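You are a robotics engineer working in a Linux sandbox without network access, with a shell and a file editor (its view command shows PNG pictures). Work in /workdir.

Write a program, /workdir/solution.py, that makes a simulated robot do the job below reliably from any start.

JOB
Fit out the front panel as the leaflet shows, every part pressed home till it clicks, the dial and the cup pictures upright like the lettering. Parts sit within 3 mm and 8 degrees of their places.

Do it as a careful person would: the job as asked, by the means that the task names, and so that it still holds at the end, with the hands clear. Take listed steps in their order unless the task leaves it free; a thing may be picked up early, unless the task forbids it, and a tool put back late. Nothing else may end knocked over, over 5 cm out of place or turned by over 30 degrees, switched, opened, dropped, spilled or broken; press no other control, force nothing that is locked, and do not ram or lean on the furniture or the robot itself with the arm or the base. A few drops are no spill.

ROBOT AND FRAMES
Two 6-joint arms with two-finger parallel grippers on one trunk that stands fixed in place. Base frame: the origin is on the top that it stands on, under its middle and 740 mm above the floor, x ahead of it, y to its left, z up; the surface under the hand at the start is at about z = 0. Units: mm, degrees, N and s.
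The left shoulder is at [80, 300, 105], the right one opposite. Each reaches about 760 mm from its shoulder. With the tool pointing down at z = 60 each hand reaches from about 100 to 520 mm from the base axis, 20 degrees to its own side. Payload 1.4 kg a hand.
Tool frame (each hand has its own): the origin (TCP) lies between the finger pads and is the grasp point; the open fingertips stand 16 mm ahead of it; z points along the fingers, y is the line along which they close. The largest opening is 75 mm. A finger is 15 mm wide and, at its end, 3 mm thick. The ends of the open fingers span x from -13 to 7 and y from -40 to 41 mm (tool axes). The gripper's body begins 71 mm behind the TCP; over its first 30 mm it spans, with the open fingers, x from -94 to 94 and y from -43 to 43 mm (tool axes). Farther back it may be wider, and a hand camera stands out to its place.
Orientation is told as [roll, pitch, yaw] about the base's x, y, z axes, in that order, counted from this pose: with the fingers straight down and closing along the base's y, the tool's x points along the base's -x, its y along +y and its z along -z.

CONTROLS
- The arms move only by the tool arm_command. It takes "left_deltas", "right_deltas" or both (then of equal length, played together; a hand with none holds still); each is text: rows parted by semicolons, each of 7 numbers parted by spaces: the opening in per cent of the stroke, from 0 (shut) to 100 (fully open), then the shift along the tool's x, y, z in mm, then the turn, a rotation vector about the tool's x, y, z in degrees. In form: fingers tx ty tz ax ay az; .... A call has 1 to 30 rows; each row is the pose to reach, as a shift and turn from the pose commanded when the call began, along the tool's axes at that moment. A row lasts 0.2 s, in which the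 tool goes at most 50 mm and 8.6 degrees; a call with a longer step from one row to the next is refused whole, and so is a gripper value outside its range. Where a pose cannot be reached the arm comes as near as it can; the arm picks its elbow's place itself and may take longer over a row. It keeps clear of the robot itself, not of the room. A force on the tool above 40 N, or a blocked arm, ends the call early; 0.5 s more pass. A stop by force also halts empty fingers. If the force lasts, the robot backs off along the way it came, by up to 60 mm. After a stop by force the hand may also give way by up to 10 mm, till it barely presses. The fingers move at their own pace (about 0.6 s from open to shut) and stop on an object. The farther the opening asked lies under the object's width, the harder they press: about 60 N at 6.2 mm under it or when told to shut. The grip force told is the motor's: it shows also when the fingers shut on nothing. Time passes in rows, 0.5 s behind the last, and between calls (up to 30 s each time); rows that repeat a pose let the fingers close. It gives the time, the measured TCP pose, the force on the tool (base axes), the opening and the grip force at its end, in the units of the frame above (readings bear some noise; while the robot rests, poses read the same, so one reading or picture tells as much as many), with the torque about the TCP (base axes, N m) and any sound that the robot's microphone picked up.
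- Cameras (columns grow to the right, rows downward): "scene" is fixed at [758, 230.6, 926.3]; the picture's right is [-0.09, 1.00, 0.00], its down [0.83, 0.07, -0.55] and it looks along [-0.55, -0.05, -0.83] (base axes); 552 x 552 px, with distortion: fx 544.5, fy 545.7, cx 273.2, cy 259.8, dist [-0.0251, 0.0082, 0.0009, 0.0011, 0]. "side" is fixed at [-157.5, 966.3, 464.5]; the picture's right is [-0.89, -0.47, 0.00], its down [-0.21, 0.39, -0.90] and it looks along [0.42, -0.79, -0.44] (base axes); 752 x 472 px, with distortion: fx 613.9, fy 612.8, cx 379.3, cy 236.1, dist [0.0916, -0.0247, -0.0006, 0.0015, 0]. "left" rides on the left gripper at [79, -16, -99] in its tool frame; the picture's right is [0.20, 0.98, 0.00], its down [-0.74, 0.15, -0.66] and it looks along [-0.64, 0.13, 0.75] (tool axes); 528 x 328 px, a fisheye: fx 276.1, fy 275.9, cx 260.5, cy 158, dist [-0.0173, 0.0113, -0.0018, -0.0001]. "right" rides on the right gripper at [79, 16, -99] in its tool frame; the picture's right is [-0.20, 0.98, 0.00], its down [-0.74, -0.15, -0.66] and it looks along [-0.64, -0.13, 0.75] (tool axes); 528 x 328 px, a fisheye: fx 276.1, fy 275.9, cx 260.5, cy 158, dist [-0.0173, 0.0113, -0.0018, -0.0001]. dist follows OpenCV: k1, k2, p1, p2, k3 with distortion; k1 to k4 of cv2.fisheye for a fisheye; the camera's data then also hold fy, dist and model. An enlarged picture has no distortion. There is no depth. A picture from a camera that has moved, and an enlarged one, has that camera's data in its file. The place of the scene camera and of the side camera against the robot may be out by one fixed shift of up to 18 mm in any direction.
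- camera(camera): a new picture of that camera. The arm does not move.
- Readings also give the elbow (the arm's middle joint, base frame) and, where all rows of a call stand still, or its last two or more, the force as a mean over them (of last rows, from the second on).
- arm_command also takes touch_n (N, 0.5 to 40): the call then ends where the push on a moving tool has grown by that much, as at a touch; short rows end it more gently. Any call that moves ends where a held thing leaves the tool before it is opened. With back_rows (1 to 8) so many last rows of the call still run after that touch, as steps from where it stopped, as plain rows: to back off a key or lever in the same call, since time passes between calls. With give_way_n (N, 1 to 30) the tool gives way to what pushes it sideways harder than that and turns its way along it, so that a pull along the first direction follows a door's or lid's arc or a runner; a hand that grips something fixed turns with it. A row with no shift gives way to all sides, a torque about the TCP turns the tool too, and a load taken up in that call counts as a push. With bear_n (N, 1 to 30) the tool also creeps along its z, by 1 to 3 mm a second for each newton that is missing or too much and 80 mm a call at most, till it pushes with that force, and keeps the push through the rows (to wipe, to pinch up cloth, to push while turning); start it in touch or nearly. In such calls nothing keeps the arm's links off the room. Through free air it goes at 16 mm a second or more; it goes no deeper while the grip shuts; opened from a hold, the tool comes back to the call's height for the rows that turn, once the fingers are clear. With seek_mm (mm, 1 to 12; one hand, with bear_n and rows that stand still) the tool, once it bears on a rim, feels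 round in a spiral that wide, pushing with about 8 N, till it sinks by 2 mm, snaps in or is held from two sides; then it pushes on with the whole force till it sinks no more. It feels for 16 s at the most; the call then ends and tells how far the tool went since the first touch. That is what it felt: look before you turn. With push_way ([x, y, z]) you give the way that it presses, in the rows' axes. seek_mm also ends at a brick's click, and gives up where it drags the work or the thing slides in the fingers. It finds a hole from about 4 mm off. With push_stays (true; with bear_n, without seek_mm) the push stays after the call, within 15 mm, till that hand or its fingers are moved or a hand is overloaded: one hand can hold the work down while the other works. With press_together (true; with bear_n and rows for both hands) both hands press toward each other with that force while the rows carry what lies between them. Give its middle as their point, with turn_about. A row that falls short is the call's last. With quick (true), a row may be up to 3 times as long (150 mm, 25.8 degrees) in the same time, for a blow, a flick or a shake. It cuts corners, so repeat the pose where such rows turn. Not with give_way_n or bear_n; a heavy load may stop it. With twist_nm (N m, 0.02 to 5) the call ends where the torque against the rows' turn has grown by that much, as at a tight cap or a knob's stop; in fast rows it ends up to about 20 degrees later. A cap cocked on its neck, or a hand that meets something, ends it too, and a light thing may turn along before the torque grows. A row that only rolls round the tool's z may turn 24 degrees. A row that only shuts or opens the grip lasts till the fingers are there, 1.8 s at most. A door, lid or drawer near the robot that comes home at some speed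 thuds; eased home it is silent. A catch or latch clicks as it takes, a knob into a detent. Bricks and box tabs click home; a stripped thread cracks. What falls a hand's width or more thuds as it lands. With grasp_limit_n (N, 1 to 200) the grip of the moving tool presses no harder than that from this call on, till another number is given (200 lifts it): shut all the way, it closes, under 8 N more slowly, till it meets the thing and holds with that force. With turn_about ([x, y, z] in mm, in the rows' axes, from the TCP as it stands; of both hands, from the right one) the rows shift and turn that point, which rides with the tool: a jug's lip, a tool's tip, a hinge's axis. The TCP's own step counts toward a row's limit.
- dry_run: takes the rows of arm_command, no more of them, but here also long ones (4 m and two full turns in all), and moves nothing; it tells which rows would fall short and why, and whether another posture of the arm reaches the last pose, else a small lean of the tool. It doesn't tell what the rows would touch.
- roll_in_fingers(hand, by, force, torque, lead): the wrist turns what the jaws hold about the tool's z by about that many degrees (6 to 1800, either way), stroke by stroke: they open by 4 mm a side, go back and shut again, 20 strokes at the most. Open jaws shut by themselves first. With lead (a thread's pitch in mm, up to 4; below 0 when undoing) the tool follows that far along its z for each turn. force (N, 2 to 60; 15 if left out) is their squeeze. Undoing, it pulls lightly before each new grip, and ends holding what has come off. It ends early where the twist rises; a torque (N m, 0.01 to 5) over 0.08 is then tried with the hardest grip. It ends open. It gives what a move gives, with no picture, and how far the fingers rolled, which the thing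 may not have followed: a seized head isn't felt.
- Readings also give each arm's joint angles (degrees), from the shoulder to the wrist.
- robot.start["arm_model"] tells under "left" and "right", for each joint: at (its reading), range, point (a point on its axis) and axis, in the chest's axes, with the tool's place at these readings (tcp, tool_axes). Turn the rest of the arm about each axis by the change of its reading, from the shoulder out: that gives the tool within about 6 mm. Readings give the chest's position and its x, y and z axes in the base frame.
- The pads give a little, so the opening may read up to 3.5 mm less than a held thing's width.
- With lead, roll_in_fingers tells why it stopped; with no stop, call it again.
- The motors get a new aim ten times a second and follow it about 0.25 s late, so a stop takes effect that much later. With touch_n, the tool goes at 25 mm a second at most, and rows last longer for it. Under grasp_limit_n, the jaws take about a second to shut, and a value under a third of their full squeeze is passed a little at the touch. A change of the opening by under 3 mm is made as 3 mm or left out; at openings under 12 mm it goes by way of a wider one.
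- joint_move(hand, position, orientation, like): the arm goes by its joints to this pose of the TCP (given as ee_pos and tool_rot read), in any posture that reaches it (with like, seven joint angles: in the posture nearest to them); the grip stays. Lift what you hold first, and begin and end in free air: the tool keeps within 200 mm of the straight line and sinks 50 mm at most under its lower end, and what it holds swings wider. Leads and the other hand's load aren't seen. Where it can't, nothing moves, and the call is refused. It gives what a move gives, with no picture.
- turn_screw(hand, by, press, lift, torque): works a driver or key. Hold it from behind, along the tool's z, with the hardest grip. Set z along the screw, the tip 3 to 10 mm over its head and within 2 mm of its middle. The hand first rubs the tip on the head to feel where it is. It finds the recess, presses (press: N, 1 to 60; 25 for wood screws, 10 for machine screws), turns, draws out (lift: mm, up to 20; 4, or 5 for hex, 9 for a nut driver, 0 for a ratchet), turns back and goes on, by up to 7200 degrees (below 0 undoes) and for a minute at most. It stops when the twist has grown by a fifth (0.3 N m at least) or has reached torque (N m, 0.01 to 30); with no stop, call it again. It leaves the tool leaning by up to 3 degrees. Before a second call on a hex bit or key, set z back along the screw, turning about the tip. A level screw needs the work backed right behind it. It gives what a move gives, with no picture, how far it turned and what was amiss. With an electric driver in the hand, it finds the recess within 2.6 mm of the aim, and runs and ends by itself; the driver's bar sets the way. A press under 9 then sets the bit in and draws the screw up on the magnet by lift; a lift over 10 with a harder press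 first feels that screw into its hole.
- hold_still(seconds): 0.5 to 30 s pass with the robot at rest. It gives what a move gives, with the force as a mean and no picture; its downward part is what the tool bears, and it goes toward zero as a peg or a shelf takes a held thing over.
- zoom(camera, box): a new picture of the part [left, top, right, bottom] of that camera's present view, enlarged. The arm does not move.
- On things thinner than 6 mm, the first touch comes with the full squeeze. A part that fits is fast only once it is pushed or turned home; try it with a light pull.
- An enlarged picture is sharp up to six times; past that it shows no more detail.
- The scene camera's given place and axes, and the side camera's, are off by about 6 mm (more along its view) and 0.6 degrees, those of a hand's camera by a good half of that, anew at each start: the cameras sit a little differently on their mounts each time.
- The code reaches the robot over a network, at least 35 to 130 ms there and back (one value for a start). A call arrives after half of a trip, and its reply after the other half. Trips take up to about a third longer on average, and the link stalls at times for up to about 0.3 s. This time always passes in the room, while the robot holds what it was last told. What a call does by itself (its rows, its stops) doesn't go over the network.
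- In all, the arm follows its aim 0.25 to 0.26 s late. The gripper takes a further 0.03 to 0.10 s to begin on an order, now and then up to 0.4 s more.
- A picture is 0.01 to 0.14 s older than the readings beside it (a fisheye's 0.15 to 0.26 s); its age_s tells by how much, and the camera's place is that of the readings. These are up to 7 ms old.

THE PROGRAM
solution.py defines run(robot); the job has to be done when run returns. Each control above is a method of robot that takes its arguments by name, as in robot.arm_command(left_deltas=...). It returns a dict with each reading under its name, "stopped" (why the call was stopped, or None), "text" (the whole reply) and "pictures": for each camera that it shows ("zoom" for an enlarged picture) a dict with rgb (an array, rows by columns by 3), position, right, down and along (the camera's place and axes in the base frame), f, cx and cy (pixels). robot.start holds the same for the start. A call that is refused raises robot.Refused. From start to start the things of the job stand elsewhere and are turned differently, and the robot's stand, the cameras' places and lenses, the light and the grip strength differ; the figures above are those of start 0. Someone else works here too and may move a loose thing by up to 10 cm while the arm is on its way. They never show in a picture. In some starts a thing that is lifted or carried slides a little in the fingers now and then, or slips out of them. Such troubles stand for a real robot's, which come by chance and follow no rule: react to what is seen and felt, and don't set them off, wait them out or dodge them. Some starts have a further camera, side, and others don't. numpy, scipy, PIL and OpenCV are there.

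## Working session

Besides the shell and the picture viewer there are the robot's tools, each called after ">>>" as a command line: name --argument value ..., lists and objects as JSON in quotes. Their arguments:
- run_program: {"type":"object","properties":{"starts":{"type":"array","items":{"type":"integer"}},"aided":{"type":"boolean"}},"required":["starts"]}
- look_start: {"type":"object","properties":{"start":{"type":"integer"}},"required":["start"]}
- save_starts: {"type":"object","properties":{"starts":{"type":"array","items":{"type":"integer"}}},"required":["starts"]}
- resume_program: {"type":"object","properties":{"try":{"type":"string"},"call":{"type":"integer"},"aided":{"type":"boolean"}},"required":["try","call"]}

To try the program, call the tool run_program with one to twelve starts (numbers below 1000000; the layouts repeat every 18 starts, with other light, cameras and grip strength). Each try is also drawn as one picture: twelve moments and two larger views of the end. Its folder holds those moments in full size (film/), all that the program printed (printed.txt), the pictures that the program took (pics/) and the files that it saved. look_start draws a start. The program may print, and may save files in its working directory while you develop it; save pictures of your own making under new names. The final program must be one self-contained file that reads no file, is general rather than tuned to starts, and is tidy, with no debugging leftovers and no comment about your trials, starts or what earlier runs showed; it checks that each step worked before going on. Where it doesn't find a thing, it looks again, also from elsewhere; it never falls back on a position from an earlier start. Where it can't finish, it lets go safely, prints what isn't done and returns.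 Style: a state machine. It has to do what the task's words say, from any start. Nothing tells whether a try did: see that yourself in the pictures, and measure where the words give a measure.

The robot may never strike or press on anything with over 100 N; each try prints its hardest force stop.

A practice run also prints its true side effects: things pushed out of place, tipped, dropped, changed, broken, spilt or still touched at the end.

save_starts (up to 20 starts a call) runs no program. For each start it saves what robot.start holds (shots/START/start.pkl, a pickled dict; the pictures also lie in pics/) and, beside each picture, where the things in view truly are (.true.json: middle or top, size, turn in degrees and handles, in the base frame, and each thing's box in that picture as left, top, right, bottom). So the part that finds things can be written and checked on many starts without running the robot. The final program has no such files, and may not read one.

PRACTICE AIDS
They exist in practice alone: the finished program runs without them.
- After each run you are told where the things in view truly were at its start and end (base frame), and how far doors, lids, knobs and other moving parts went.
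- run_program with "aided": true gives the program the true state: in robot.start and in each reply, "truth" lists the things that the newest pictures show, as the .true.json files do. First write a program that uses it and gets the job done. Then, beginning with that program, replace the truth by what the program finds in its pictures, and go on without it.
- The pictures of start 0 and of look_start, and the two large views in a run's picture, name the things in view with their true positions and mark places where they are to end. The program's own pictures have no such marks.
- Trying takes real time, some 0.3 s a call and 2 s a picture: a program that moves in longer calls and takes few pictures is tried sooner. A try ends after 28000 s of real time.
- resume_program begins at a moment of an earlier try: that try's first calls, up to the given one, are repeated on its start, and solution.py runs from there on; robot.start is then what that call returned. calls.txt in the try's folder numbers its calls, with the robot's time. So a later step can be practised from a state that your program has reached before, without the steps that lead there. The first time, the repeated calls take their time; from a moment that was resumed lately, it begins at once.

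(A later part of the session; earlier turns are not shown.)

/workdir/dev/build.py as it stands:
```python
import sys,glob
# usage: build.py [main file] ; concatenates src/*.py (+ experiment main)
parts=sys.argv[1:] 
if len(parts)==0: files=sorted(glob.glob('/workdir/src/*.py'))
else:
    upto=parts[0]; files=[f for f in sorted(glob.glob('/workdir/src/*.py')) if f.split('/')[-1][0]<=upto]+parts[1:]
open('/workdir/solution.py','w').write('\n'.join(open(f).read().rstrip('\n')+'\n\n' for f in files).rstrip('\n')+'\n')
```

>>> run_program --starts '[108,109,110,111,112,113]'

```text
start 108: the program ran to its end; ended at 941 s after 528 calls; force stops 0; side effects: none; picture: runs/030_start108/film.png
truly, at the start (base frame, mm): front panel middle [240.0, 197.0, 27.0], turned -100.0 degrees; white button cap middle [347.0, 525.0, 9.0], turned -179.0 degrees; yellow button cap middle [183.0, 482.0, 9.0], turned 22.0 degrees; green button cap middle [137.0, 468.0, 9.0], turned -48.0 degrees; blue button cap middle [387.0, 444.0, 17.0], turned -58.0 degrees; red button cap middle [255.0, 596.0, 9.0], turned -142.0 degrees; panel gauge middle [478.0, -80.0, 26.0], turned 160.0 degrees; green pilot lens middle [418.0, 366.0, 16.0], turned -168.0 degrees; orange pilot lens middle [395.0, 166.0, 9.0], turned -135.0 degrees; mains rocker middle [440.0, 191.0, 13.0], turned -20.0 degrees; walnut knob middle [134.0, 555.0, 14.0], turned 31.0 degrees; walnut knob middle [201.0, -111.0, 14.0], turned 123.0 degrees; kitting board middle [405.0, 355.0, 4.0], turned -90.0 degrees; leaflet middle [611.0, 232.0, 133.0], turned -89.0 degrees; brass union nut middle [584.0, -297.0, 12.0], turned -91.0 degrees; brass union nut middle [584.0, -330.0, 12.0], turned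 -15.0 degrees
truly, at the end (base frame, mm): front panel middle [240.0, 197.0, 27.0], turned -100.0 degrees; white button cap middle [252.0, 263.0, 43.0], turned -100.0 degrees; yellow button cap middle [247.0, 232.0, 43.0], turned -100.0 degrees; green button cap middle [241.0, 202.0, 43.0], turned -100.0 degrees; blue button cap middle [236.0, 171.0, 43.0], turned -100.0 degrees; red button cap middle [231.0, 141.0, 43.0], turned 80.0 degrees; panel gauge middle [262.0, 320.0, 28.0], turned -100.0 degrees; green pilot lens middle [245.0, 95.0, 31.0], turned 69.0 degrees; orange pilot lens middle [201.0, 102.0, 31.0], turned 48.0 degrees; mains rocker middle [216.0, 57.0, 31.0], turned 79.0 degrees; walnut knob middle [273.0, 384.0, 54.0], turned -70.0 degrees; walnut knob middle [207.0, 10.0, 54.0], turned 25.0 degrees; kitting board middle [405.0, 355.0, 4.0], turned -90.0 degrees; cam ring middle [243.0, -853.0, 19.0], turned -55.0 degrees
All parts are fitted.
calls 528 real 967 cpu 94 mem 441 began 13:57

start 109: the program ran to its end; ended at 1284 s after 692 calls; force stops 0; side effects: none; picture: runs/030_start109/film.png
truly, at the start (base frame, mm): front panel middle [214.0, 224.0, 27.0], turned -99.0 degrees; white button cap middle [198.0, 504.0, 9.0], turned -147.0 degrees; yellow button cap middle [484.0, 201.0, 9.0], turned -164.0 degrees; green button cap middle [432.0, 194.0, 9.0], turned 99.0 degrees; blue button cap middle [421.0, 548.0, 9.0], turned 82.0 degrees; red button cap middle [492.0, 351.0, 9.0], turned -17.0 degrees; panel gauge middle [196.0, -155.0, 18.0], turned 157.0 degrees; green pilot lens middle [422.0, 403.0, 16.0], turned 50.0 degrees; orange pilot lens middle [443.0, 270.0, 16.0], turned 121.0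 degrees; mains rocker middle [334.0, 87.0, 21.0], turned 179.0 degrees; walnut knob middle [351.0, 545.0, 14.0], turned 14.0 degrees; walnut knob middle [78.0, -76.0, 14.0], turned 109.0 degrees; kitting board middle [405.0, 355.0, 4.0], turned -90.0 degrees; brass union nut middle [584.0, -297.0, 12.0], turned -91.0 degrees; brass union nut middle [584.0, -330.0, 12.0], turned -15.0 degrees; brass union nut middle [584.0, -363.0, 12.0], turned 131.0 degrees
truly, at the end (base frame, mm): front panel middle [214.0, 224.0, 27.0], turned -99.0 degrees; white button cap middle [225.0, 290.0, 43.0], turned -99.0 degrees; yellow button cap middle [220.0, 259.0, 43.0], turned -100.0 degrees; green button cap middle [215.0, 229.0, 43.0], turned -100.0 degrees; blue button cap middle [210.0, 198.0, 43.0], turned -99.0 degrees; red button cap middle [205.0, 168.0, 43.0], turned -100.0 degrees; panel gauge middle [234.0, 347.0, 28.0], turned -100.0 degrees; green pilot lens middle [219.0, 122.0, 31.0], turned 16.0 degrees; orange pilot lens middle [176.0, 129.0, 31.0], turned 148.0 degrees; mains rocker middle [191.0, 84.0, 31.0], turned -99.0 degrees; walnut knob middle [244.0, 411.0, 54.0], turned -86.0 degrees; walnut knob middle [183.0, 36.0, 54.0], turned 11.0 degrees; kitting board middle [405.0, 355.0, 4.0], turned -90.0 degrees
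All parts are fitted.
calls 692 real 1286 cpu 159 mem 415 began 14:07

start 110: the program ran to its end; ended at 1052 s after 579 calls; force stops 0; side effects: none; picture: runs/030_start110/film.png
truly, at the start (base frame, mm): front panel middle [255.0, 147.0, 27.0], turned -90.0 degrees; white button cap middle [126.0, 260.0, 9.0], turned -97.0 degrees; yellow button cap middle [273.0, 440.0, 9.0], turned -168.0 degrees; green button cap middle [488.0, 288.0, 9.0], turned 49.0 degrees; blue button cap middle [225.0, 446.0, 9.0], turned -123.0 degrees; red button cap middle [509.0, 431.0, 9.0], turned 56.0 degrees; panel gauge middle [169.0, -151.0, 18.0], turned -76.0 degrees; green pilot lens middle [353.0, -176.0, 8.0], turned -139.0 degrees; orange pilot lens middle [374.0, -253.0, 8.0], turned -144.0 degrees; mains rocker middle [474.0, -15.0, 13.0], turned -179.0 degrees; walnut knob middle [124.0, 468.0, 14.0], turned 25.0 degrees; walnut knob middle [213.0, -260.0, 14.0], turned 93.0 degrees; kitting board middle [405.0, 255.0, 4.0], turned -90.0 degrees; brass union nut middle [584.0, -397.0, 12.0], turned -91.0 degrees; brass union nut middle [584.0, -430.0, 12.0], turned -15.0 degrees; brass union nut middle [621.0, -397.0, 12.0], turned 162.0 degrees
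truly, at the end (base frame, mm): front panel middle [255.0, 146.0, 27.0], turned -90.0 degrees; white button cap middle [255.0, 213.0, 43.0], turned -90.0 degrees; yellow button cap middle [255.0, 182.0, 43.0], turned -90.0 degrees; green button cap middle [255.0, 151.0, 43.0], turned -90.0 degrees; blue button cap middle [255.0, 120.0, 43.0], turned -90.0 degrees; red button cap middle [255.0, 89.0, 43.0], turned -90.0 degrees; panel gauge middle [256.0, 271.0, 28.0], turned -90.0 degrees; green pilot lens middle [276.0, 46.0, 31.0], turned -49.0 degrees; orange pilot lens middle [232.0, 47.0, 31.0], turned 164.0 degrees; mains rocker middle [254.0, 4.0, 31.0], turned -90.0 degrees; walnut knob middle [256.0, 336.0, 54.0], turned -66.0 degrees; walnut knob middle [254.0, -44.0, 54.0], turned -1.0 degrees
All parts are fitted.
calls 579 real 1068 cpu 106 mem 418 began 14:07

start 111: the program ran to its end; ended at 975 s after 525 calls; force stops 0; side effects: none; picture: runs/030_start111/film.png
truly, at the start (base frame, mm): front panel middle [258.0, -18.0, 27.0], turned -93.0 degrees; white button cap middle [475.0, 105.0, 13.0], turned 149.0 degrees; yellow button cap middle [414.0, 169.0, 17.0], turned -159.0 degrees; green button cap middle [220.0, 310.0, 9.0], turned 128.0 degrees; blue button cap middle [57.0, 144.0, 9.0], turned 165.0 degrees; red button cap middle [304.0, 383.0, 9.0], turned -142.0 degrees; panel gauge middle [397.0, -372.0, 18.0], turned 104.0 degrees; green pilot lens middle [186.0, -298.0, 8.0], turned -100.0 degrees; orange pilot lens middle [412.0, 94.0, 16.0], turned -130.0 degrees; mains rocker middle [458.0, -68.0, 17.0], turned 8.0 degrees; walnut knob middle [155.0, 363.0, 14.0], turned -177.0 degrees; walnut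 knob middle [191.0, -382.0, 14.0], turned -11.0 degrees; kitting board middle [402.0, -153.0, 15.0], turned -89.0 degrees; kitting board middle [415.0, 124.0, 4.0], turned -93.0 degrees; leaflet middle [610.0, -71.0, 133.0], turned -86.0 degrees; brass union nut middle [584.0, -563.0, 12.0], turned 131.0 degrees
truly, at the end (base frame, mm): front panel middle [257.0, -18.0, 27.0], turned -93.0 degrees; white button cap middle [261.0, 49.0, 43.0], turned -93.0 degrees; yellow button cap middle [259.0, 18.0, 43.0], turned -94.0 degrees; green button cap middle [257.0, -13.0, 43.0], turned -93.0 degrees; blue button cap middle [256.0, -44.0, 43.0], turned -93.0 degrees; red button cap middle [254.0, -74.0, 43.0], turned 86.0 degrees; panel gauge middle [264.0, 107.0, 28.0], turned -93.0 degrees; green pilot lens middle [274.0, -119.0, 31.0], turned -58.0 degrees; orange pilot lens middle [230.0, -116.0, 31.0], turned 133.0 degrees; mains rocker middle [249.0, -159.0, 31.0], turned -93.0 degrees; walnut knob middle [267.0, 172.0, 54.0], turned 177.0 degrees; walnut knob middle [247.0, -207.0, 54.0], turned -74.0 degrees
All parts are fitted.
calls 525 real 993 cpu 117 mem 396 began 13:57

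start 112: the program ran to its end; ended at 988 s after 532 calls; force stops 0; side effects: none; picture: runs/030_start112/film.png
truly, at the start (base frame, mm): front panel middle [255.0, 90.0, 27.0], turned -90.0 degrees; white button cap middle [396.0, 234.0, 14.0], turned -62.0 degrees; yellow button cap middle [255.0, 379.0, 9.0], turned -78.0 degrees; green button cap middle [469.0, 127.0, 17.0], turned 58.0 degrees; blue button cap middle [286.0, 427.0, 9.0], turned -180.0 degrees; red button cap middle [345.0, 394.0, 9.0], turned 32.0 degrees; panel gauge middle [269.0, -198.0, 18.0], turned 59.0 degrees; green pilot lens middle [420.0, 180.0, 16.0], turned 69.0 degrees; orange pilot lens middle [372.0, -241.0, 8.0], turned 162.0 degrees; mains rocker middle [584.0, -156.0, 13.0], turned -12.0 degrees; walnut knob middle [207.0, 447.0, 14.0], turned -115.0 degrees; walnut knob middle [112.0, -92.0, 14.0], turned -11.0 degrees; kitting board middle [455.0, 231.0, 4.0], turned -90.0 degrees; brass union nut middle [584.0, -397.0, 12.0], turned -91.0 degrees; kitting board middle [405.0, -55.0, 15.0], turned -90.0 degrees; brass union nut middle [621.0, -397.0, 12.0], turned 162.0 degrees
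truly, at the end (base frame, mm): front panel middle [254.0, 90.0, 27.0], turned -90.0 degrees; white button cap middle [255.0, 157.0, 43.0], turned -90.0 degrees; yellow button cap middle [255.0, 126.0, 43.0], turned -90.0 degrees; green button cap middle [254.0, 95.0, 43.0], turned -90.0 degrees; blue button cap middle [254.0, 64.0, 43.0], turned -90.0 degrees; red button cap middle [254.0, 33.0, 43.0], turned -90.0 degrees; panel gauge middle [255.0, 215.0, 28.0], turned -89.0 degrees; green pilot lens middle [276.0, -10.0, 31.0], turned -56.0 degrees; orange pilot lens middle [232.0, -10.0, 31.0], turned -180.0 degrees; mains rocker middle [254.0, -52.0, 31.0], turned -89.0 degrees; walnut knob middle [255.0, 280.0, 54.0], turned 150.0 degrees; walnut knob middle [254.0, -100.0, 54.0], turned -98.0 degrees
All parts are fitted.
calls 532 real 993 cpu 83 mem 426 began 13:57

start 113: the program ran to its end; ended at 1085 s after 569 calls; force stops 0; side effects: none; picture: runs/030_start113/film.png
truly, at the start (base frame, mm): front panel middle [266.0, -59.0, 27.0], turned -92.0 degrees; white button cap middle [329.0, 217.0, 9.0], turned -139.0 degrees; yellow button cap middle [482.0, -80.0, 9.0], turned -3.0 degrees; green button cap middle [368.0, 160.0, 17.0], turned -126.0 degrees; blue button cap middle [510.0, -184.0, 9.0], turned -107.0 degrees; red button cap middle [422.0, 156.0, 17.0], turned 90.0 degrees; panel gauge middle [473.0, -372.0, 22.0], turned 101.0 degrees; green pilot lens middle [486.0, 120.0, 8.0], turned 75.0 degrees; orange pilot lens middle [160.0, -326.0, 8.0], turned -38.0 degrees; mains rocker middle [286.0, -413.0, 13.0], turned 37.0 degrees; walnut knob middle [119.0, 179.0, 14.0], turned 60.0 degrees; walnut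 knob middle [221.0, -320.0, 14.0], turned -6.0 degrees; kitting board middle [405.0, -255.0, 15.0], turned -90.0 degrees; kitting board middle [405.0, 55.0, 4.0], turned -90.0 degrees; leaflet middle [645.0, -153.0, 133.0], turned -90.0 degrees; brass union nut middle [584.0, -630.0, 12.0], turned -15.0 degrees
truly, at the end (base frame, mm): front panel middle [266.0, -59.0, 27.0], turned -92.0 degrees; white button cap middle [268.0, 8.0, 43.0], turned -92.0 degrees; yellow button cap middle [267.0, -23.0, 43.0], turned -92.0 degrees; green button cap middle [266.0, -54.0, 43.0], turned -92.0 degrees; blue button cap middle [265.0, -85.0, 43.0], turned -91.0 degrees; red button cap middle [264.0, -116.0, 43.0], turned 88.0 degrees; panel gauge middle [270.0, 66.0, 28.0], turned -92.0 degrees; green pilot lens middle [284.0, -160.0, 31.0], turned 63.0 degrees; orange pilot lens middle [240.0, -158.0, 31.0], turned 83.0 degrees; mains rocker middle [261.0, -201.0, 31.0], turned -91.0 degrees; walnut knob middle [272.0, 131.0, 54.0], turned -37.0 degrees; walnut knob middle [260.0, -249.0, 54.0], turned -76.0 degrees
All parts are fitted.
calls 569 real 1078 cpu 102 mem 400 began 13:54
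```

```bash
cd /workdir; dev/odd 030 | cut -c1-260; cp solution.py runs/031_solution.py
```

```text
== 030_start108
== 030_start109
162 [white cap] seek ok
528 [green lens] appr gras carr alig inse *snap chec pres chec 
== 030_start110
108 [white cap] appr gras !!Blocked(out of reach)@112 reco seek RG ok
268 [gauge left] appr appr gras !!Blocked(stopped in row)@283 reco seek okp
384 [green lens] appr gras carr alig inse *snap *pop chec pres *snap chec 
418   ## heard: pop
== 030_start111
113 [white cap] appr gras carr look carr look set_ seek ok
181 [green cap] appr gras carr alig inse *snap *pop chec pres *snap chec 
225 [blue cap] appr !!Blocked(out of reach)@226 reco seek appr !!Blocked(out of reach)@232 reco seek appr !!Blocked(out of reach)@238 reco seek okp
496 [water knob] appr seek ok
209   ## heard: pop
== 030_start112
215 [red cap] appr gras carr alig inse alig inse *snap chec 
345 [green lens] appr okp
== 030_start113
202 [blue cap] appr gras carr alig inse alig inse *snap chec 
338 [orange lens] appr gras !!Blocked(out of reach)@342 reco seek appr gras carr look carr look set_ seek okp
```

>>> run_program --starts '[114,119,121,122,123,124]'

```text
start 114: the program ran to its end; ended at 913 s after 515 calls; force stops 0; side effects: none; picture: runs/031_start114/film.png
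truly, at the start (base frame, mm): front panel middle [220.0, 203.0, 27.0], turned -94.0 degrees; white button cap middle [383.0, 361.0, 17.0], turned -62.0 degrees; yellow button cap middle [337.0, 356.0, 13.0], turned -138.0 degrees; green button cap middle [371.0, 228.0, 17.0], turned 38.0 degrees; blue button cap middle [290.0, 547.0, 9.0], turned -140.0 degrees; red button cap middle [238.0, 508.0, 9.0], turned -21.0 degrees; panel gauge middle [314.0, -106.0, 18.0], turned 160.0 degrees; green pilot lens middle [439.0, -64.0, 16.0], turned 64.0 degrees; orange pilot lens middle [343.0, 447.0, 8.0], turned 122.0 degrees; mains rocker middle [400.0, 120.0, 21.0], turned 41.0 degrees; walnut knob middle [109.0, 515.0, 14.0], turned 70.0 degrees; walnut knob middle [106.0, 42.0, 14.0], turned 77.0 degrees; kitting board middle [391.0, 322.0, 4.0], turned -100.0 degrees; brass union nut middle [584.0, -297.0, 12.0], turned -91.0 degrees; brass union nut middle [584.0, -330.0, 12.0], turned -15.0 degrees; brass union nut middle [584.0, -363.0, 12.0], turned 131.0 degrees
truly, at the end (base frame, mm): front panel middle [220.0, 203.0, 27.0], turned -94.0 degrees; white button cap middle [225.0, 270.0, 43.0], turned -94.0 degrees; yellow button cap middle [223.0, 239.0, 43.0], turned -94.0 degrees; green button cap middle [220.0, 208.0, 43.0], turned -94.0 degrees; blue button cap middle [218.0, 177.0, 43.0], turned -95.0 degrees; red button cap middle [216.0, 146.0, 43.0], turned -95.0 degrees; panel gauge middle [230.0, 328.0, 28.0], turned -95.0 degrees; green pilot lens middle [234.0, 102.0, 31.0], turned -49.0 degrees; orange pilot lens middle [190.0, 105.0, 31.0], turned -161.0 degrees; mains rocker middle [209.0, 62.0, 31.0], turned -93.0 degrees; walnut knob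 middle [235.0, 393.0, 54.0], turned -27.0 degrees; walnut knob middle [205.0, 14.0, 54.0], turned 42.0 degrees; cam ring middle [243.0, -853.0, 19.0], turned -55.0 degrees; kitting board middle [391.0, 322.0, 4.0], turned -100.0 degrees
All parts are fitted.
calls 515 real 1055 cpu 84 mem 370 began 36:30

start 119: the program ran to its end; ended at 914 s after 518 calls; force stops 0; side effects: none; picture: runs/031_start119/film.png
truly, at the start (base frame, mm): front panel middle [215.0, -18.0, 27.0], turned -94.0 degrees; white button cap middle [384.0, 400.0, 9.0], turned -51.0 degrees; yellow button cap middle [378.0, 40.0, 17.0], turned -38.0 degrees; green button cap middle [287.0, 304.0, 9.0], turned 93.0 degrees; blue button cap middle [111.0, 115.0, 9.0], turned 26.0 degrees; red button cap middle [435.0, 125.0, 17.0], turned 7.0 degrees; panel gauge middle [449.0, -218.0, 24.0], turned -70.0 degrees; green pilot lens middle [198.0, -321.0, 8.0], turned -105.0 degrees; orange pilot lens middle [315.0, -279.0, 8.0], turned -98.0 degrees; mains rocker middle [414.0, -99.0, 21.0], turned -147.0 degrees; walnut knob middle [161.0, 322.0, 14.0], turned -154.0 degrees; walnut knob middle [265.0, -419.0, 14.0], turned -118.0 degrees; kitting board middle [403.0, 155.0, 4.0], turned -90.0 degrees; kitting board middle [388.0, -119.0, 15.0], turned -88.0 degrees; brass union nut middle [584.0, -497.0, 12.0], turned -91.0 degrees; leaflet middle [613.0, 64.0, 133.0], turned -81.0 degrees
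truly, at the end (base frame, mm): front panel middle [213.0, -19.0, 27.0], turned -94.0 degrees; white button cap middle [218.0, 48.0, 43.0], turned -94.0 degrees; yellow button cap middle [215.0, 17.0, 43.0], turned -94.0 degrees; green button cap middle [213.0, -14.0, 43.0], turned -94.0 degrees; blue button cap middle [211.0, -45.0, 43.0], turned -95.0 degrees; red button cap middle [209.0, -75.0, 43.0], turned -94.0 degrees; panel gauge middle [222.0, 106.0, 28.0], turned -95.0 degrees; green pilot lens middle [227.0, -120.0, 31.0], turned -56.0 degrees; orange pilot lens middle [183.0, -117.0, 31.0], turned -34.0 degrees; mains rocker middle [202.0, -160.0, 31.0], turned -93.0 degrees; walnut knob middle [227.0, 171.0, 54.0], turned -164.0 degrees; walnut knob middle [199.0, -208.0, 54.0], turned -155.0 degrees
All parts are fitted.
calls 518 real 1117 cpu 86 mem 423 began 36:30

start 121: the program ran to its end; ended at 798 s after 473 calls; force stops 0; side effects: none; picture: runs/031_start121/film.png
truly, at the start (base frame, mm): front panel middle [238.0, 109.0, 27.0], turned -81.0 degrees; white button cap middle [293.0, 401.0, 9.0], turned -13.0 degrees; yellow button cap middle [467.0, 249.0, 12.0], turned -18.0 degrees; green button cap middle [513.0, 103.0, 9.0], turned 70.0 degrees; blue button cap middle [246.0, 383.0, 9.0], turned 112.0 degrees; red button cap middle [358.0, 253.0, 17.0], turned -24.0 degrees; panel gauge middle [441.0, -106.0, 26.0], turned -33.0 degrees; green pilot lens middle [209.0, -158.0, 8.0], turned -91.0 degrees; orange pilot lens middle [165.0, -198.0, 8.0], turned -143.0 degrees; mains rocker middle [496.0, 4.0, 13.0], turned -66.0 degrees; walnut knob middle [368.0, 482.0, 14.0], turned 47.0 degrees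; walnut knob middle [357.0, -196.0, 14.0], turned -156.0 degrees; kitting board middle [405.0, 255.0, 4.0], turned -90.0 degrees; brass union nut middle [584.0, -397.0, 12.0], turned -91.0 degrees; brass union nut middle [584.0, -430.0, 12.0], turned -15.0 degrees; brass union nut middle [621.0, -397.0, 12.0], turned 162.0 degrees
truly, at the end (base frame, mm): front panel middle [238.0, 109.0, 27.0], turned -81.0 degrees; white button cap middle [227.0, 175.0, 43.0], turned -81.0 degrees; yellow button cap middle [232.0, 145.0, 43.0], turned -81.0 degrees; green button cap middle [237.0, 114.0, 43.0], turned -81.0 degrees; blue button cap middle [242.0, 84.0, 43.0], turned -80.0 degrees; red button cap middle [247.0, 53.0, 43.0], turned -81.0 degrees; panel gauge middle [218.0, 233.0, 28.0], turned -81.0 degrees; green pilot lens middle [275.0, 14.0, 31.0], turned -52.0 degrees; orange pilot lens middle [232.0, 7.0, 31.0], turned -66.0 degrees; mains rocker middle [260.0, -31.0, 31.0], turned -81.0 degrees; walnut knob middle [208.0, 297.0, 54.0], turned -24.0 degrees; walnut knob middle [267.0, -78.0, 54.0], turned -174.0 degrees
All parts are fitted.
calls 473 real 955 cpu 77 mem 425 began 36:42

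start 122: the program ran to its end; ended at 817 s after 464 calls; force stops 0; side effects: none; picture: runs/031_start122/film.png
truly, at the start (base frame, mm): front panel middle [217.0, -26.0, 27.0], turned -84.0 degrees; white button cap middle [501.0, 164.0, 9.0], turned -25.0 degrees; yellow button cap middle [270.0, 258.0, 9.0], turned 171.0 degrees; green button cap middle [438.0, 219.0, 17.0], turned 20.0 degrees; blue button cap middle [394.0, 163.0, 17.0], turned -66.0 degrees; red button cap middle [374.0, 275.0, 17.0], turned 85.0 degrees; panel gauge middle [366.0, -133.0, 26.0], turned 159.0 degrees; green pilot lens middle [479.0, -214.0, 8.0], turned -6.0 degrees; orange pilot lens middle [502.0, -140.0, 8.0], turned 29.0 degrees; mains rocker middle [500.0, -287.0, 13.0], turned -50.0 degrees; walnut knob middle [211.0, 325.0, 14.0], turned -163.0 degrees; walnut knob middle [197.0, -372.0, 14.0], turned 109.0 degrees; kitting board middle [405.0, 155.0, 4.0], turned -90.0 degrees; kitting board middle [381.0, -124.0, 15.0], turned -82.0 degrees; brass union nut middle [584.0, -530.0, 12.0], turned -15.0 degrees; brass union nut middle [584.0, -563.0, 12.0], turned 131.0 degrees
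truly, at the end (base frame, mm): front panel middle [215.0, -27.0, 27.0], turned -84.0 degrees; white button cap middle [208.0, 40.0, 43.0], turned -84.0 degrees; yellow button cap middle [211.0, 9.0, 43.0], turned -85.0 degrees; green button cap middle [215.0, -22.0, 43.0], turned -84.0 degrees; blue button cap middle [218.0, -53.0, 43.0], turned -85.0 degrees; red button cap middle [221.0, -84.0, 43.0], turned -84.0 degrees; panel gauge middle [202.0, 97.0, 28.0], turned -84.0 degrees; green pilot lens middle [247.0, -124.0, 31.0], turned -30.0 degrees; orange pilot lens middle [204.0, -129.0, 31.0], turned 121.0 degrees; mains rocker middle [230.0, -168.0, 31.0], turned -84.0 degrees; walnut knob middle [195.0, 162.0, 54.0], turned 112.0 degrees; walnut knob middle [235.0, -216.0, 54.0], turned 34.0 degrees
All parts are fitted.
calls 464 real 982 cpu 68 mem 322 began 36:30

start 123: the program ran to its end; ended at 973 s after 560 calls; force stops 0; side effects: none; picture: runs/031_start123/film.png
truly, at the start (base frame, mm): front panel middle [230.0, -231.0, 27.0], turned -93.0 degrees; white button cap middle [569.0, 36.0, 9.0], turned -17.0 degrees; yellow button cap middle [407.0, -200.0, 9.0], turned -153.0 degrees; green button cap middle [325.0, 187.0, 9.0], turned 131.0 degrees; blue button cap middle [423.0, -129.0, 17.0], turned -8.0 degrees; red button cap middle [196.0, 90.0, 9.0], turned 163.0 degrees; panel gauge middle [427.0, -485.0, 26.0], turned 69.0 degrees; green pilot lens middle [261.0, -505.0, 8.0], turned -160.0 degrees; orange pilot lens middle [338.0, -321.0, 16.0], turned 3.0 degrees; mains rocker middle [396.0, -58.0, 21.0], turned -165.0 degrees; walnut knob middle [97.0, 73.0, 14.0], turned -117.0 degrees; walnut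 knob middle [143.0, -545.0, 14.0], turned 135.0 degrees; kitting board middle [410.0, -385.0, 15.0], turned -68.0 degrees; leaflet middle [637.0, -240.0, 133.0], turned -88.0 degrees; kitting board middle [405.0, -45.0, 4.0], turned -90.0 degrees
truly, at the end (base frame, mm): front panel middle [230.0, -230.0, 27.0], turned -93.0 degrees; white button cap middle [234.0, -164.0, 43.0], turned -93.0 degrees; yellow button cap middle [232.0, -195.0, 43.0], turned -93.0 degrees; green button cap middle [230.0, -226.0, 43.0], turned -93.0 degrees; blue button cap middle [229.0, -256.0, 43.0], turned -93.0 degrees; red button cap middle [227.0, -287.0, 43.0], turned 87.0 degrees; panel gauge middle [237.0, -106.0, 28.0], turned -93.0 degrees; green pilot lens middle [246.0, -332.0, 31.0], turned -114.0 degrees; orange pilot lens middle [202.0, -329.0, 31.0], turned -125.0 degrees; mains rocker middle [222.0, -372.0, 31.0], turned -93.0 degrees; walnut knob middle [241.0, -41.0, 54.0], turned 144.0 degrees; walnut knob middle [219.0, -420.0, 54.0], turned 40.0 degrees; kitting board middle [410.0, -385.0, 15.0], turned -68.0 degrees
All parts are fitted.
calls 560 real 1135 cpu 82 mem 433 began 36:40

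start 124: the program ran to its end; ended at 875 s after 505 calls; force stops 0; side effects: none; picture: runs/031_start124/film.png
truly, at the start (base frame, mm): front panel middle [192.0, 117.0, 27.0], turned -93.0 degrees; white button cap middle [320.0, 345.0, 15.0], turned -127.0 degrees; yellow button cap middle [445.0, 194.0, 17.0], turned -112.0 degrees; green button cap middle [213.0, 415.0, 9.0], turned 8.0 degrees; blue button cap middle [314.0, 11.0, 9.0], turned -82.0 degrees; red button cap middle [375.0, 101.0, 17.0], turned -3.0 degrees; panel gauge middle [255.0, -197.0, 18.0], turned -151.0 degrees; green pilot lens middle [346.0, 301.0, 16.0], turned -74.0 degrees; orange pilot lens middle [357.0, -14.0, 16.0], turned -178.0 degrees; mains rocker middle [112.0, -144.0, 13.0], turned 144.0 degrees; walnut knob middle [290.0, 424.0, 14.0], turned 3.0 degrees; walnut knob middle [359.0, -267.0, 14.0], turned -156.0 degrees; kitting board middle [391.0, 226.0, 4.0], turned -79.0 degrees; brass union nut middle [584.0, -397.0, 12.0], turned -91.0 degrees; kitting board middle [406.0, -59.0, 15.0], turned -85.0 degrees; brass union nut middle [621.0, -397.0, 12.0], turned 162.0 degrees
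truly, at the end (base frame, mm): front panel middle [192.0, 118.0, 27.0], turned -93.0 degrees; white button cap middle [195.0, 185.0, 43.0], turned -93.0 degrees; yellow button cap middle [194.0, 154.0, 43.0], turned -93.0 degrees; green button cap middle [192.0, 123.0, 43.0], turned -92.0 degrees; blue button cap middle [191.0, 92.0, 43.0], turned -93.0 degrees; red button cap middle [190.0, 61.0, 43.0], turned -92.0 degrees; panel gauge middle [198.0, 243.0, 28.0], turned -92.0 degrees; green pilot lens middle [210.0, 17.0, 31.0], turned 58.0 degrees; orange pilot lens middle [166.0, 19.0, 31.0], turned -23.0 degrees; mains rocker middle [186.0, -24.0, 31.0], turned -91.0 degrees; walnut knob middle [201.0, 308.0, 54.0], turned -77.0 degrees; walnut knob middle [184.0, -72.0, 54.0], turned 113.0 degrees
All parts are fitted.
calls 505 real 1061 cpu 96 mem 405 began 36:30
```

```bash
cd /workdir; dev/odd 031 | cut -c1-260; python3 dev/build.py && wc solution.py && sed -n 1,40p solution.py && grep -n -i -E "print\(|open\(|debug|todo|trial|truth|pickle|imwrite|import |\bstarts?\b|earlier|layout" solution.py | cut -c1-170 | grep -v -E "start[ ,)\.\[]|start$" ; python3 -m pyflakes solution.py 2>&1 | head
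```

```text
== 031_start114
== 031_start119
== 031_start121
== 031_start122
== 031_start123
== 031_start124
258 [gauge left] appr gras carr alig carr alig inse *snap chec 
370 [rocker left] appr gras carr alig find carr look set_ seek okp
  2565  17074 134427 solution.py
"""Fits out the front panel in the leaflet's order: five caps, the gauge, two lenses, the rocker and two knobs.

The hands' cameras map the bench and find the panel and the parts, by fitting their shapes to the pictures; sightings of
the panel also teach the offsets and the sag of the soft arms. Each part is taken up, put down and gripped anew where it
lies badly, lined up with its seat in a picture that shows both, pushed till it clicks, and looked at in its place.
The state machine is the class Job, at the end. Units are mm, degrees and N; poses are 4 x 4 matrices in the base frame.
"""
import collections
import contextlib
import copy
import functools
import math
import re
import numpy as np
import cv2
from scipy import ndimage

# --------------------------------------------------------------------------- geometry
EX, EY, EZ = np.eye(3)
TOOL_DOWN = np.diag([-1.0, 1.0, -1.0])


def unit(v):
    return v / max(float(np.linalg.norm(v)), 1e-12)


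def rot(vec):
    """Rotation matrix of a rotation vector in degrees."""
    return cv2.Rodrigues(np.radians(np.asarray(vec, float)))[0]


def rotvec(R):
    """Rotation vector in degrees of a rotation matrix."""
    return np.degrees(cv2.Rodrigues(np.ascontiguousarray(R, float))[0].ravel())


def angle(R):
    return math.degrees(math.acos(min(1.0, max(-1.0, (R[0, 0] + R[1, 1] + R[2, 2] - 1) / 2))))


8:import collections
9:import contextlib
10:import copy
11:import functools
12:import math
13:import re
14:import numpy as np
15:import cv2
16:from scipy import ndimage
403:        starts = np.concatenate([[0.0], ends])[k]
404:        edge, share = shown[k], (along - starts) / (ends[k] - starts)
948:        starts = [np.zeros(3), *(5 * np.eye(3)), *(-5 * np.eye(3))]
949:        fits = [Fit([shot], fingers, inv(shift(*s) @ given), prior, (30, 20, 12, 8, 5, 3), 1.5) for s in starts]
960:    def __init__(self, arms, x, y, yaw, earlier=None):
963:        if earlier:
964:            self.cov[:30, :30] = earlier.cov[:30, :30]
1436:        corners = [start] + way + [goal]
1800:    starts = []
1802:        if len(starts) < part.tries and all(part.turned_by(T, other) > 25 for other in starts):
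1803:            starts.append(T)
1804:    rough = [Sighting(shot, part, back @ T, near(back @ T, (6, 6, 4, 12, 12, 20), back[:3, :3]), screens) for T in starts]
2055:        The flatter the view, the more the earlier sighting has to tell how far off the part is.
2561:        print("Not fitted: " + ", ".join(undone) if undone else "All parts are fitted.")
python3.13: No module named pyflakes
```

```bash
cd /workdir && cat src/g_arm.py && dev/lg 030_start111 . 224 246 | cut -c1-240
```

```text
# --------------------------------------------------------------------------- moving an arm
OPEN = 75.0
FINGERTIP = np.array([1.5, 0.0, 16.0])


class Blocked(Exception):
    """A move was stopped."""


class NoWay(Blocked):
    """A move wasn't begun, as there is no way to make it."""


class Arm:
    """An arm with its hand and camera. Poses are true ones, angles q are in terms of the motors' readings.

    errors: the joints' offsets, their sag in degrees per N m, and how far the TCP lay from its reading at the start.
    kin is the arm as its motors tell it, real as it is. load is the weight in N that the hand carries at point.
    barred: the angles at which, and on the way to which, it has been stopped. way_back: the last aims before a stop.
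    """
    SAG = np.array([0.0, 0.05, 0.16, 0.55, 0.85, 1.7])
    STIFFNESS = np.array([72.0, 74.0, 74.0, 14.0, 14.0, 12.0])
    FRICTION = np.array([0.42, 0.35, 0.35, 0.66, 0.66, 0.62])
    FRICTION_PER_LOAD = np.array([0.0, 0.075, 0.085, 0.0, 0.0, 0.0])
    FRICTION_MIDDLE = np.array([0.0, -0.05, -0.22, -0.06, 0.0, 0.0])
    SUBSETS = [np.array([k >> j & 1 for j in range(6)], bool) for k in range(1, 64)]

    def __init__(self, robot, hand):
        self.robot, self.hand, self.side = robot, hand, 1 if hand == "left" else -1
        self.kin = Kinematics(robot.start["arm_model"][hand], np.array(robot.start["chest position"], float))
        self.opening, self.gain, self.clicks, self.anchored = OPEN, None, 0, False
        self.load, self.point, self.bias, self.barred, self.way_back = 0.0, FINGERTIP, np.zeros(6), [], []
        self.take(robot.start)
        self.first, self.aim = self.q, self.kin.fk(self.q)
        self.learn(np.concatenate([np.zeros(6), self.SAG, np.zeros(3)]))
        self.fisheye = View(robot.start["pictures"][hand])
        self.mount = pose((inv(self.aim) @ self.fisheye.T)[:3, :3], (79.2, -16.3 * self.side, -99.8))

    def take(self, reply):
        self.reply = reply
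        self.q = self.kin.ik(pose(from_rpy(reply[self.hand + "_tool_rot"]), reply[self.hand + "_ee_pos"]))
        joints = self.kin.from_reading(reply[self.hand + "_joint angles"])
        if not np.abs(self.q - joints).max() < 1.0:
            self.q = joints
        self.width = float(reply[self.hand + "_grip_width"])
        self.listen(reply)

    def listen(self, reply):
        """Counts the parts that click home, less those that pop out again."""
        for line in re.findall("heard.*", reply["text"]):
            self.clicks += ("snap" in line or "click" in line) - ("pop" in line)
        return reply

    def true_angles(self, q, errors=None):
        errors = self.errors if errors is None else errors
        return q + errors[:6] + errors[6:12] * self.kin.loads(q)

    def built_with(self, errors):
        real = copy.copy(self.kin)
        real.base = real.base + errors[12:] + (real.fk(self.first) - real.fk(self.true_angles(self.first, errors)))[:3, 3]
        return real

    def learn(self, errors):
        self.errors, self.real = errors, self.built_with(errors)

    def tool(self, q=None, errors=None):
        return (self.real if errors is None else self.built_with(errors)).fk(self.true_angles(self.q if q is None else q, errors))

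    def angles_for(self, T):
        q = wanted = self.real.ik(T)
        for _ in range(0 if np.isnan(q).any() else 2):
            q = q + wanted - self.true_angles(q)
        return q

    def lead(self, q, way, force=np.zeros(3)):
        """The aim that brings the soft joints to q when they move this way, and lets the hand exert a force."""
        aim = q + self.bias + self.FRICTION_MIDDLE
        if force.any() or self.load:
            pushing, bearing = self.kin.torques(self.true_angles(q), self.point, np.array([force, self.load * EZ]))
            aim += np.degrees((pushing + bearing) / self.STIFFNESS) + pushing * self.errors[6:12]
            way = np.clip(way + pushing, -1, 1)
        aim += (self.FRICTION + self.FRICTION_PER_LOAD * np.abs(self.kin.loads(q))) * way
        aim[2] = max(aim[2], 4.0)
        return self.kin.fk(np.clip(aim, self.kin.low + 0.2, self.kin.high - 0.2))

    def command(self, aims, **options):
        """Plays these aims of the tool, with further rows between them where a step is too long. Raises Blocked at a stop."""
        rows = [self.aim]
        for aim in aims:
            mm, degrees = apart(rows[-1], aim)
            n, start = int(max(mm / 48, degrees / 8.3)) + 1, rows[-1]
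            rows += [blend(start, aim, (k + 1) / n) for k in range(n)]
        for batch in np.array_split(np.array(rows[1:]), math.ceil((len(rows) - 1) / 30)):
            text = "; ".join(" ".join(f"{v:.3f}" for v in (self.opening / OPEN * 100, *step_between(self.aim, aim))) for aim in batch)
            self.take(self.robot.arm_command(**{self.hand + "_deltas": text}, **options))
            short = re.search(r"out of reach.*?row (\d+).*?short by ([\d.]+) mm and ([\d.]+)", self.reply["text"])
            if self.reply["stopped"] or "out of reach" in self.reply["text"]:
                self.way_back, aim = [], self.kin.fk(self.q)
                if short and not self.reply["stopped"]:
                    *passed, missed = [self.aim, *batch[:int(short[1])]]
                    share = np.divide([float(short[2]), float(short[3])], np.add(apart(passed[-1], missed), 0.01)).max()
                    self.way_back, aim = passed[:-3:-1], blend(missed, passed[-1], min(1.0, share))
                self.aim, self.anchored = aim, False
                self.barred += [self.q, self.kin.ik(rows[-1])]
                raise Blocked(self.reply["stopped"] or "out of reach")
            self.aim = batch[-1]

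    def follow(self, path, step=40.0):
        """Goes through these angles in rows of at most step mm."""
        aims, q = [], self.q
        for goal in path:
            way = np.sign(goal - q) * (np.abs(goal - q) > 0.1)
            aims += [self.lead(x, way) for x in np.linspace(q, goal, 2 + int(np.abs(goal - q).max() * 20 / step))[1:]]
            q = goal
        rows = [self.aim]
        for aim, following in zip(aims, aims[1:]):
            mm, degrees = apart(rows[-1], following)
            if mm > step or degrees > 8.2 * min(1.0, step / 25):
                rows.append(aim)
        self.command(rows[1:] + [aims[-1], aims[-1], self.lead(q, 0)])

    def line(self, T, step=15.0):
        start = self.tool()
        mm, degrees = apart(start, T)
        n = int(max(mm / 25, degrees / 10)) + 1
        path = np.array([self.angles_for(blend(start, T, (k + 1) / n)) for k in range(n)])
        if np.isnan(path).any():
            raise NoWay("out of reach")
        self.follow(path, step)

    def settle(self, T, point, tolerance, tries=5, weights=(1.0, 1.0, 0.7, 0.6, 0.6, 0.8)):
        """Brings a point of the tool to where it lies at pose T, with as few joints as will do, since each slips unevenly."""
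        for _ in range(tries):
            here = self.tool() @ shift(*point)
            miss = offset_from(T @ shift(*point), here) * weights
            if np.linalg.norm(miss) < tolerance:
                break
            J = self.kin.jacobian(self.true_angles(self.q), point) * np.array(weights)[:, None]
            best = (np.inf, None)
            for moved in self.SUBSETS:
                dq = np.zeros(6)
                dq[moved] = np.linalg.solve(J[:, moved].T @ J[:, moved] + 0.01 * np.eye(moved.sum()), J[:, moved].T @ miss)
                best = min(best, (np.sum((J @ dq - miss) ** 2) + np.sum((0.13 * J[:, moved]) ** 2), dq), key=lambda x: x[0])
            if best[0] > np.sum(miss ** 2) * 1.6:
                break
            way, goal = np.sign(best[1]), self.q + best[1]
            aims = [self.lead(self.q + best[1] * s, way * (0.6 + 0.4 * s)) for s in (0.0, 0.3, 0.6, 0.85, 1.0, 1.0)]
            self.command(aims + [self.lead(goal, 0)])
            self.bias = np.clip(self.bias + 0.5 * (goal - self.q), -1.0, 1.0)
        return offset_from(T @ shift(*point), self.tool() @ shift(*point))

    def press(self, q, newtons, since=0.0):
        """Builds up a push straight down, toward angles that the hand has nearly reached."""
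        start = self.q if since == 0 else q
        way = np.sign(q - start) * (np.abs(q - start) > 0.1)
        shares = (0.25, 0.5, 0.75, 1, 1, 1)
        self.command([self.lead(start + (q - start) * s, way, -EZ * (since + (newtons - since) * s)) for s in shares])

    def rub(self, q, newtons):
        """Pushes down, and more and more sideways in a direction that goes round, so that a chamfer slips off a rim."""
        ways = [share * rot((0, 0, 40 * k)) @ EX - EZ for k, share in enumerate([*np.linspace(0.2, 1, 27), 0, 0, 0])]
        self.command([self.lead(q, 0, newtons * way) for way in ways])

    def relax(self, since):
        """Ends a push, with the hand where it is. The arm is left a little bent, so that it doesn't pull."""
        q = self.q - 0.55 * self.kin.torques(self.true_angles(self.q), self.point, -EZ) * since * self.errors[6:12]
        self.command([self.lead(q, 0, -EZ * since * s) for s in (0.6, 0.3, 0, 0)])

    def back_out(self):
        """After a stop: goes back a little the way it came, and up, as far as these moves succeed."""
        if self.way_back:
            with contextlib.suppress(Blocked):
                self.command(self.way_back)
        with contextlib.suppress(Blocked):
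            self.command([raised(self.aim, dz) for dz in (15, 30, 30)])
        self.anchor()

    def anchor(self):
        """In free air: makes the aim, which a stop leaves uncertain, known again."""
        self.bias = np.zeros(6)
        if not self.anchored:
            aim = self.lead(self.q, 0)
            self.take(self.robot.joint_move(hand=self.hand, position=aim[:3, 3].tolist(), orientation=to_rpy(aim[:3, :3]),
                                            like=self.kin.to_reading(self.q).tolist()))
            self.aim, self.anchored = aim, not self.reply["stopped"]

    def grip(self, opening, **options):
        self.opening = min(OPEN, opening)
        self.command([self.aim] * 3, **options)

    def zoom(self, box):
        shot = Shot(self.listen(self.robot.zoom(camera=self.hand, box=[int(round(v)) for v in box]))["pictures"]["zoom"], self)
        self.gain = shot.gain
        return shot

    def look(self, point, size):
        """An enlarged picture of a field about size mm wide around a point."""
        at = apply(inv(self.tool() @ self.mount), point)
        half = min(max(size / 2 * self.fisheye.f[0] / np.linalg.norm(at), 35), self.fisheye.h / 2)
        u, v = np.clip(self.fisheye.pixels(at), half, [self.fisheye.w - half, self.fisheye.h - half])
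        return self.zoom((u - half, v - half, u + half, v + half))

    def find_fingers(self):
        """Refines where the camera sits on the hand, from a picture of the open fingers."""
        shot, fingers, given = self.zoom((130, 68, 390, 328)), finger_shape(self.width), self.mount

        def prior(T):
            return offset_from(inv(T), given) / np.array([4, 4, 4, 0.35, 0.35, 0.35])
        starts = [np.zeros(3), *(5 * np.eye(3)), *(-5 * np.eye(3))]
        fits = [Fit([shot], fingers, inv(shift(*s) @ given), prior, (30, 20, 12, 8, 5, 3), 1.5) for s in starts]
        fit = max(fits, key=lambda f: f.support)
        if fit.support > 0.5:
            self.mount = inv(fit.T)
        return fit.support > 0.5


class Calibration:
    """A Kalman filter for the panel's place and both arms' joint offsets and sag, fed by sightings of the panel."""
    SCATTER = np.random.default_rng(1).normal(size=(30, 6)) * np.linspace(0, 1.4, 30)[np.r_[0, 29:0:-1], None] ** 0.5

    def __init__(self, arms, x, y, yaw, earlier=None):
        self.arms, self.place = arms, np.array([x, y, yaw], float)
        self.cov = np.diag(np.array(([0.6, 0.7, 0.9, 2.8, 2.0, 2.8, 0.01, 0.05, 0.07, 0.3, 0.4, 1.0, 2, 2, 2]) * 2 + [15, 15, 4]) ** 2)
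        if earlier:
            self.cov[:30, :30] = earlier.cov[:30, :30]

    def panel(self, place=None):
        x, y, yaw = self.place if place is None else place
        return pose(rot((0, 0, yaw)), (x, y, PANEL_TOP))

    def loosen(self, mm):
        self.cov[-3:, -3:] += np.diag([mm, mm, mm / 4]) ** 2

    def _compare(self, shot, T, change):
        """With the state changed so: how the panel should lie from its pose T in the picture, the slope of that, and its noise."""
        arm = shot.arm
        index = np.r_[15 * self.arms.index(arm) + np.arange(15), 30:33]

        def miss(x):
            return step_between(T, inv(arm.tool(shot.q, x[:15]) @ arm.mount) @ self.panel(x[15:]))
        x, H, lever = np.concatenate([arm.errors, self.place]) + change[index], np.zeros((6, 33)), np.eye(6)
        here = miss(x)
        H[:, index] = np.array([(miss(x + 0.01 * e) - here) / 0.01 for e in np.eye(18)]).T
        lever[:3, 3:] = np.cross(inv(arm.mount @ T)[:3, 3], np.eye(3)).T * math.radians(1)
        return here, H, lever @ np.diag([1.0, 1.0, 1.0, 0.35, 0.35, 0.35]) ** 2 @ lever.T

    def fit(self, shot, screens=()):
        """The best fit of the panel to a picture, begun from poses as widely scattered as its place is in doubt."""
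        expected = inv(shot.pose) @ self.panel()
        _, H, noise = self._compare(shot, expected, np.zeros(33))
        root = np.linalg.cholesky(H @ self.cov @ H.T + noise)
        whiten, best = np.linalg.inv(root) / 4, None
        for k, scatter in enumerate(self.SCATTER):
            fit = Fit([shot], PANEL, nudged(expected, root @ scatter), lambda T: whiten @ step_between(expected, T),
                      (24, 14, 8, 5, 3) if k % 2 else (14, 8, 5, 3), 3.0, [shot.hand(), *screens])
            best = fit if best is None or fit.merit > best.merit else best
            if best.support > 0.88 and best.count > 80:
                break
        return best

    def update(self, shot, fit):
        """Takes in a sighting, unless it is poor or too far from what is known."""
        if fit.support < 0.7 or fit.count < 40:
            return False
        change = np.zeros(33)
        for _ in range(3):
            miss, H, noise = self._compare(shot, fit.T, change)
            innovation, spread = H @ change - miss, H @ self.cov @ H.T + noise + fit.cov
            gain = self.cov @ H.T @ np.linalg.inv(spread)
            change = gain @ innovation
        if innovation @ np.linalg.solve(spread, innovation) > 45:
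            return False
        for k, arm in enumerate(self.arms):
            arm.learn(arm.errors + change[15 * k:15 * k + 15])
        self.place, self.cov = self.place + change[30:], self.cov - gain @ H @ self.cov
        return True
224 == check green cap left t 421.40
225 measure p0.95/266 cal [1.5 1.1 0.4] v49
225 seated s0.87 a0.99 q0.71 sh0.9 [0.1 0.7 1. 0.1] [-0.1 0.1 0.7] clicks 1 v50
225 == next_part green cap left t 421.40
225 == approach blue cap left t 421.40
225 pick left tilt 32.09 y 0.00 [63.9 144.7 22.5] open 34.00
226 !! Blocked out of reach
226 == recover blue cap left t 430.50
229 == seek blue cap left t 433.50
231 sight blue cap [53.6 147.4 9.1] s0.68 a0.85 q0.51 sh1.0 [56.6 142.2 8.8] up [-0. 0. 1.] v51
231 == approach blue cap left t 436.20
231 pick left tilt 19.84 y -0.00 [64. 140.3 24.2] open 34.00
232 !! Blocked out of reach
232 == recover blue cap left t 443.10
235 == seek blue cap left t 446.20
237 sight blue cap [56.6 142.2 8.8] s0.68 a0.86 q0.51 sh1.0 [56.5 142.2 8.8] up [-0. 0. 1.] v52
237 == approach blue cap left t 449.50
237 pick left tilt 15.84 y 0.00 [59.2 141.6 25.7] open 34.00
238 !! Blocked out of reach
238 == recover blue cap left t 458.70
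241 == seek blue cap left t 461.70
245 sight blue cap [56.5 142.2 8.8] s0.90 a0.93 q0.71 sh1.0 [52.9 146.6 10.8] up [0.1 0.1 1. ] v53
245 == approach blue cap left t 473.00
245 pick left tilt 7.70 y -0.13 [53.9 143.1 27.5] open 38.50
```

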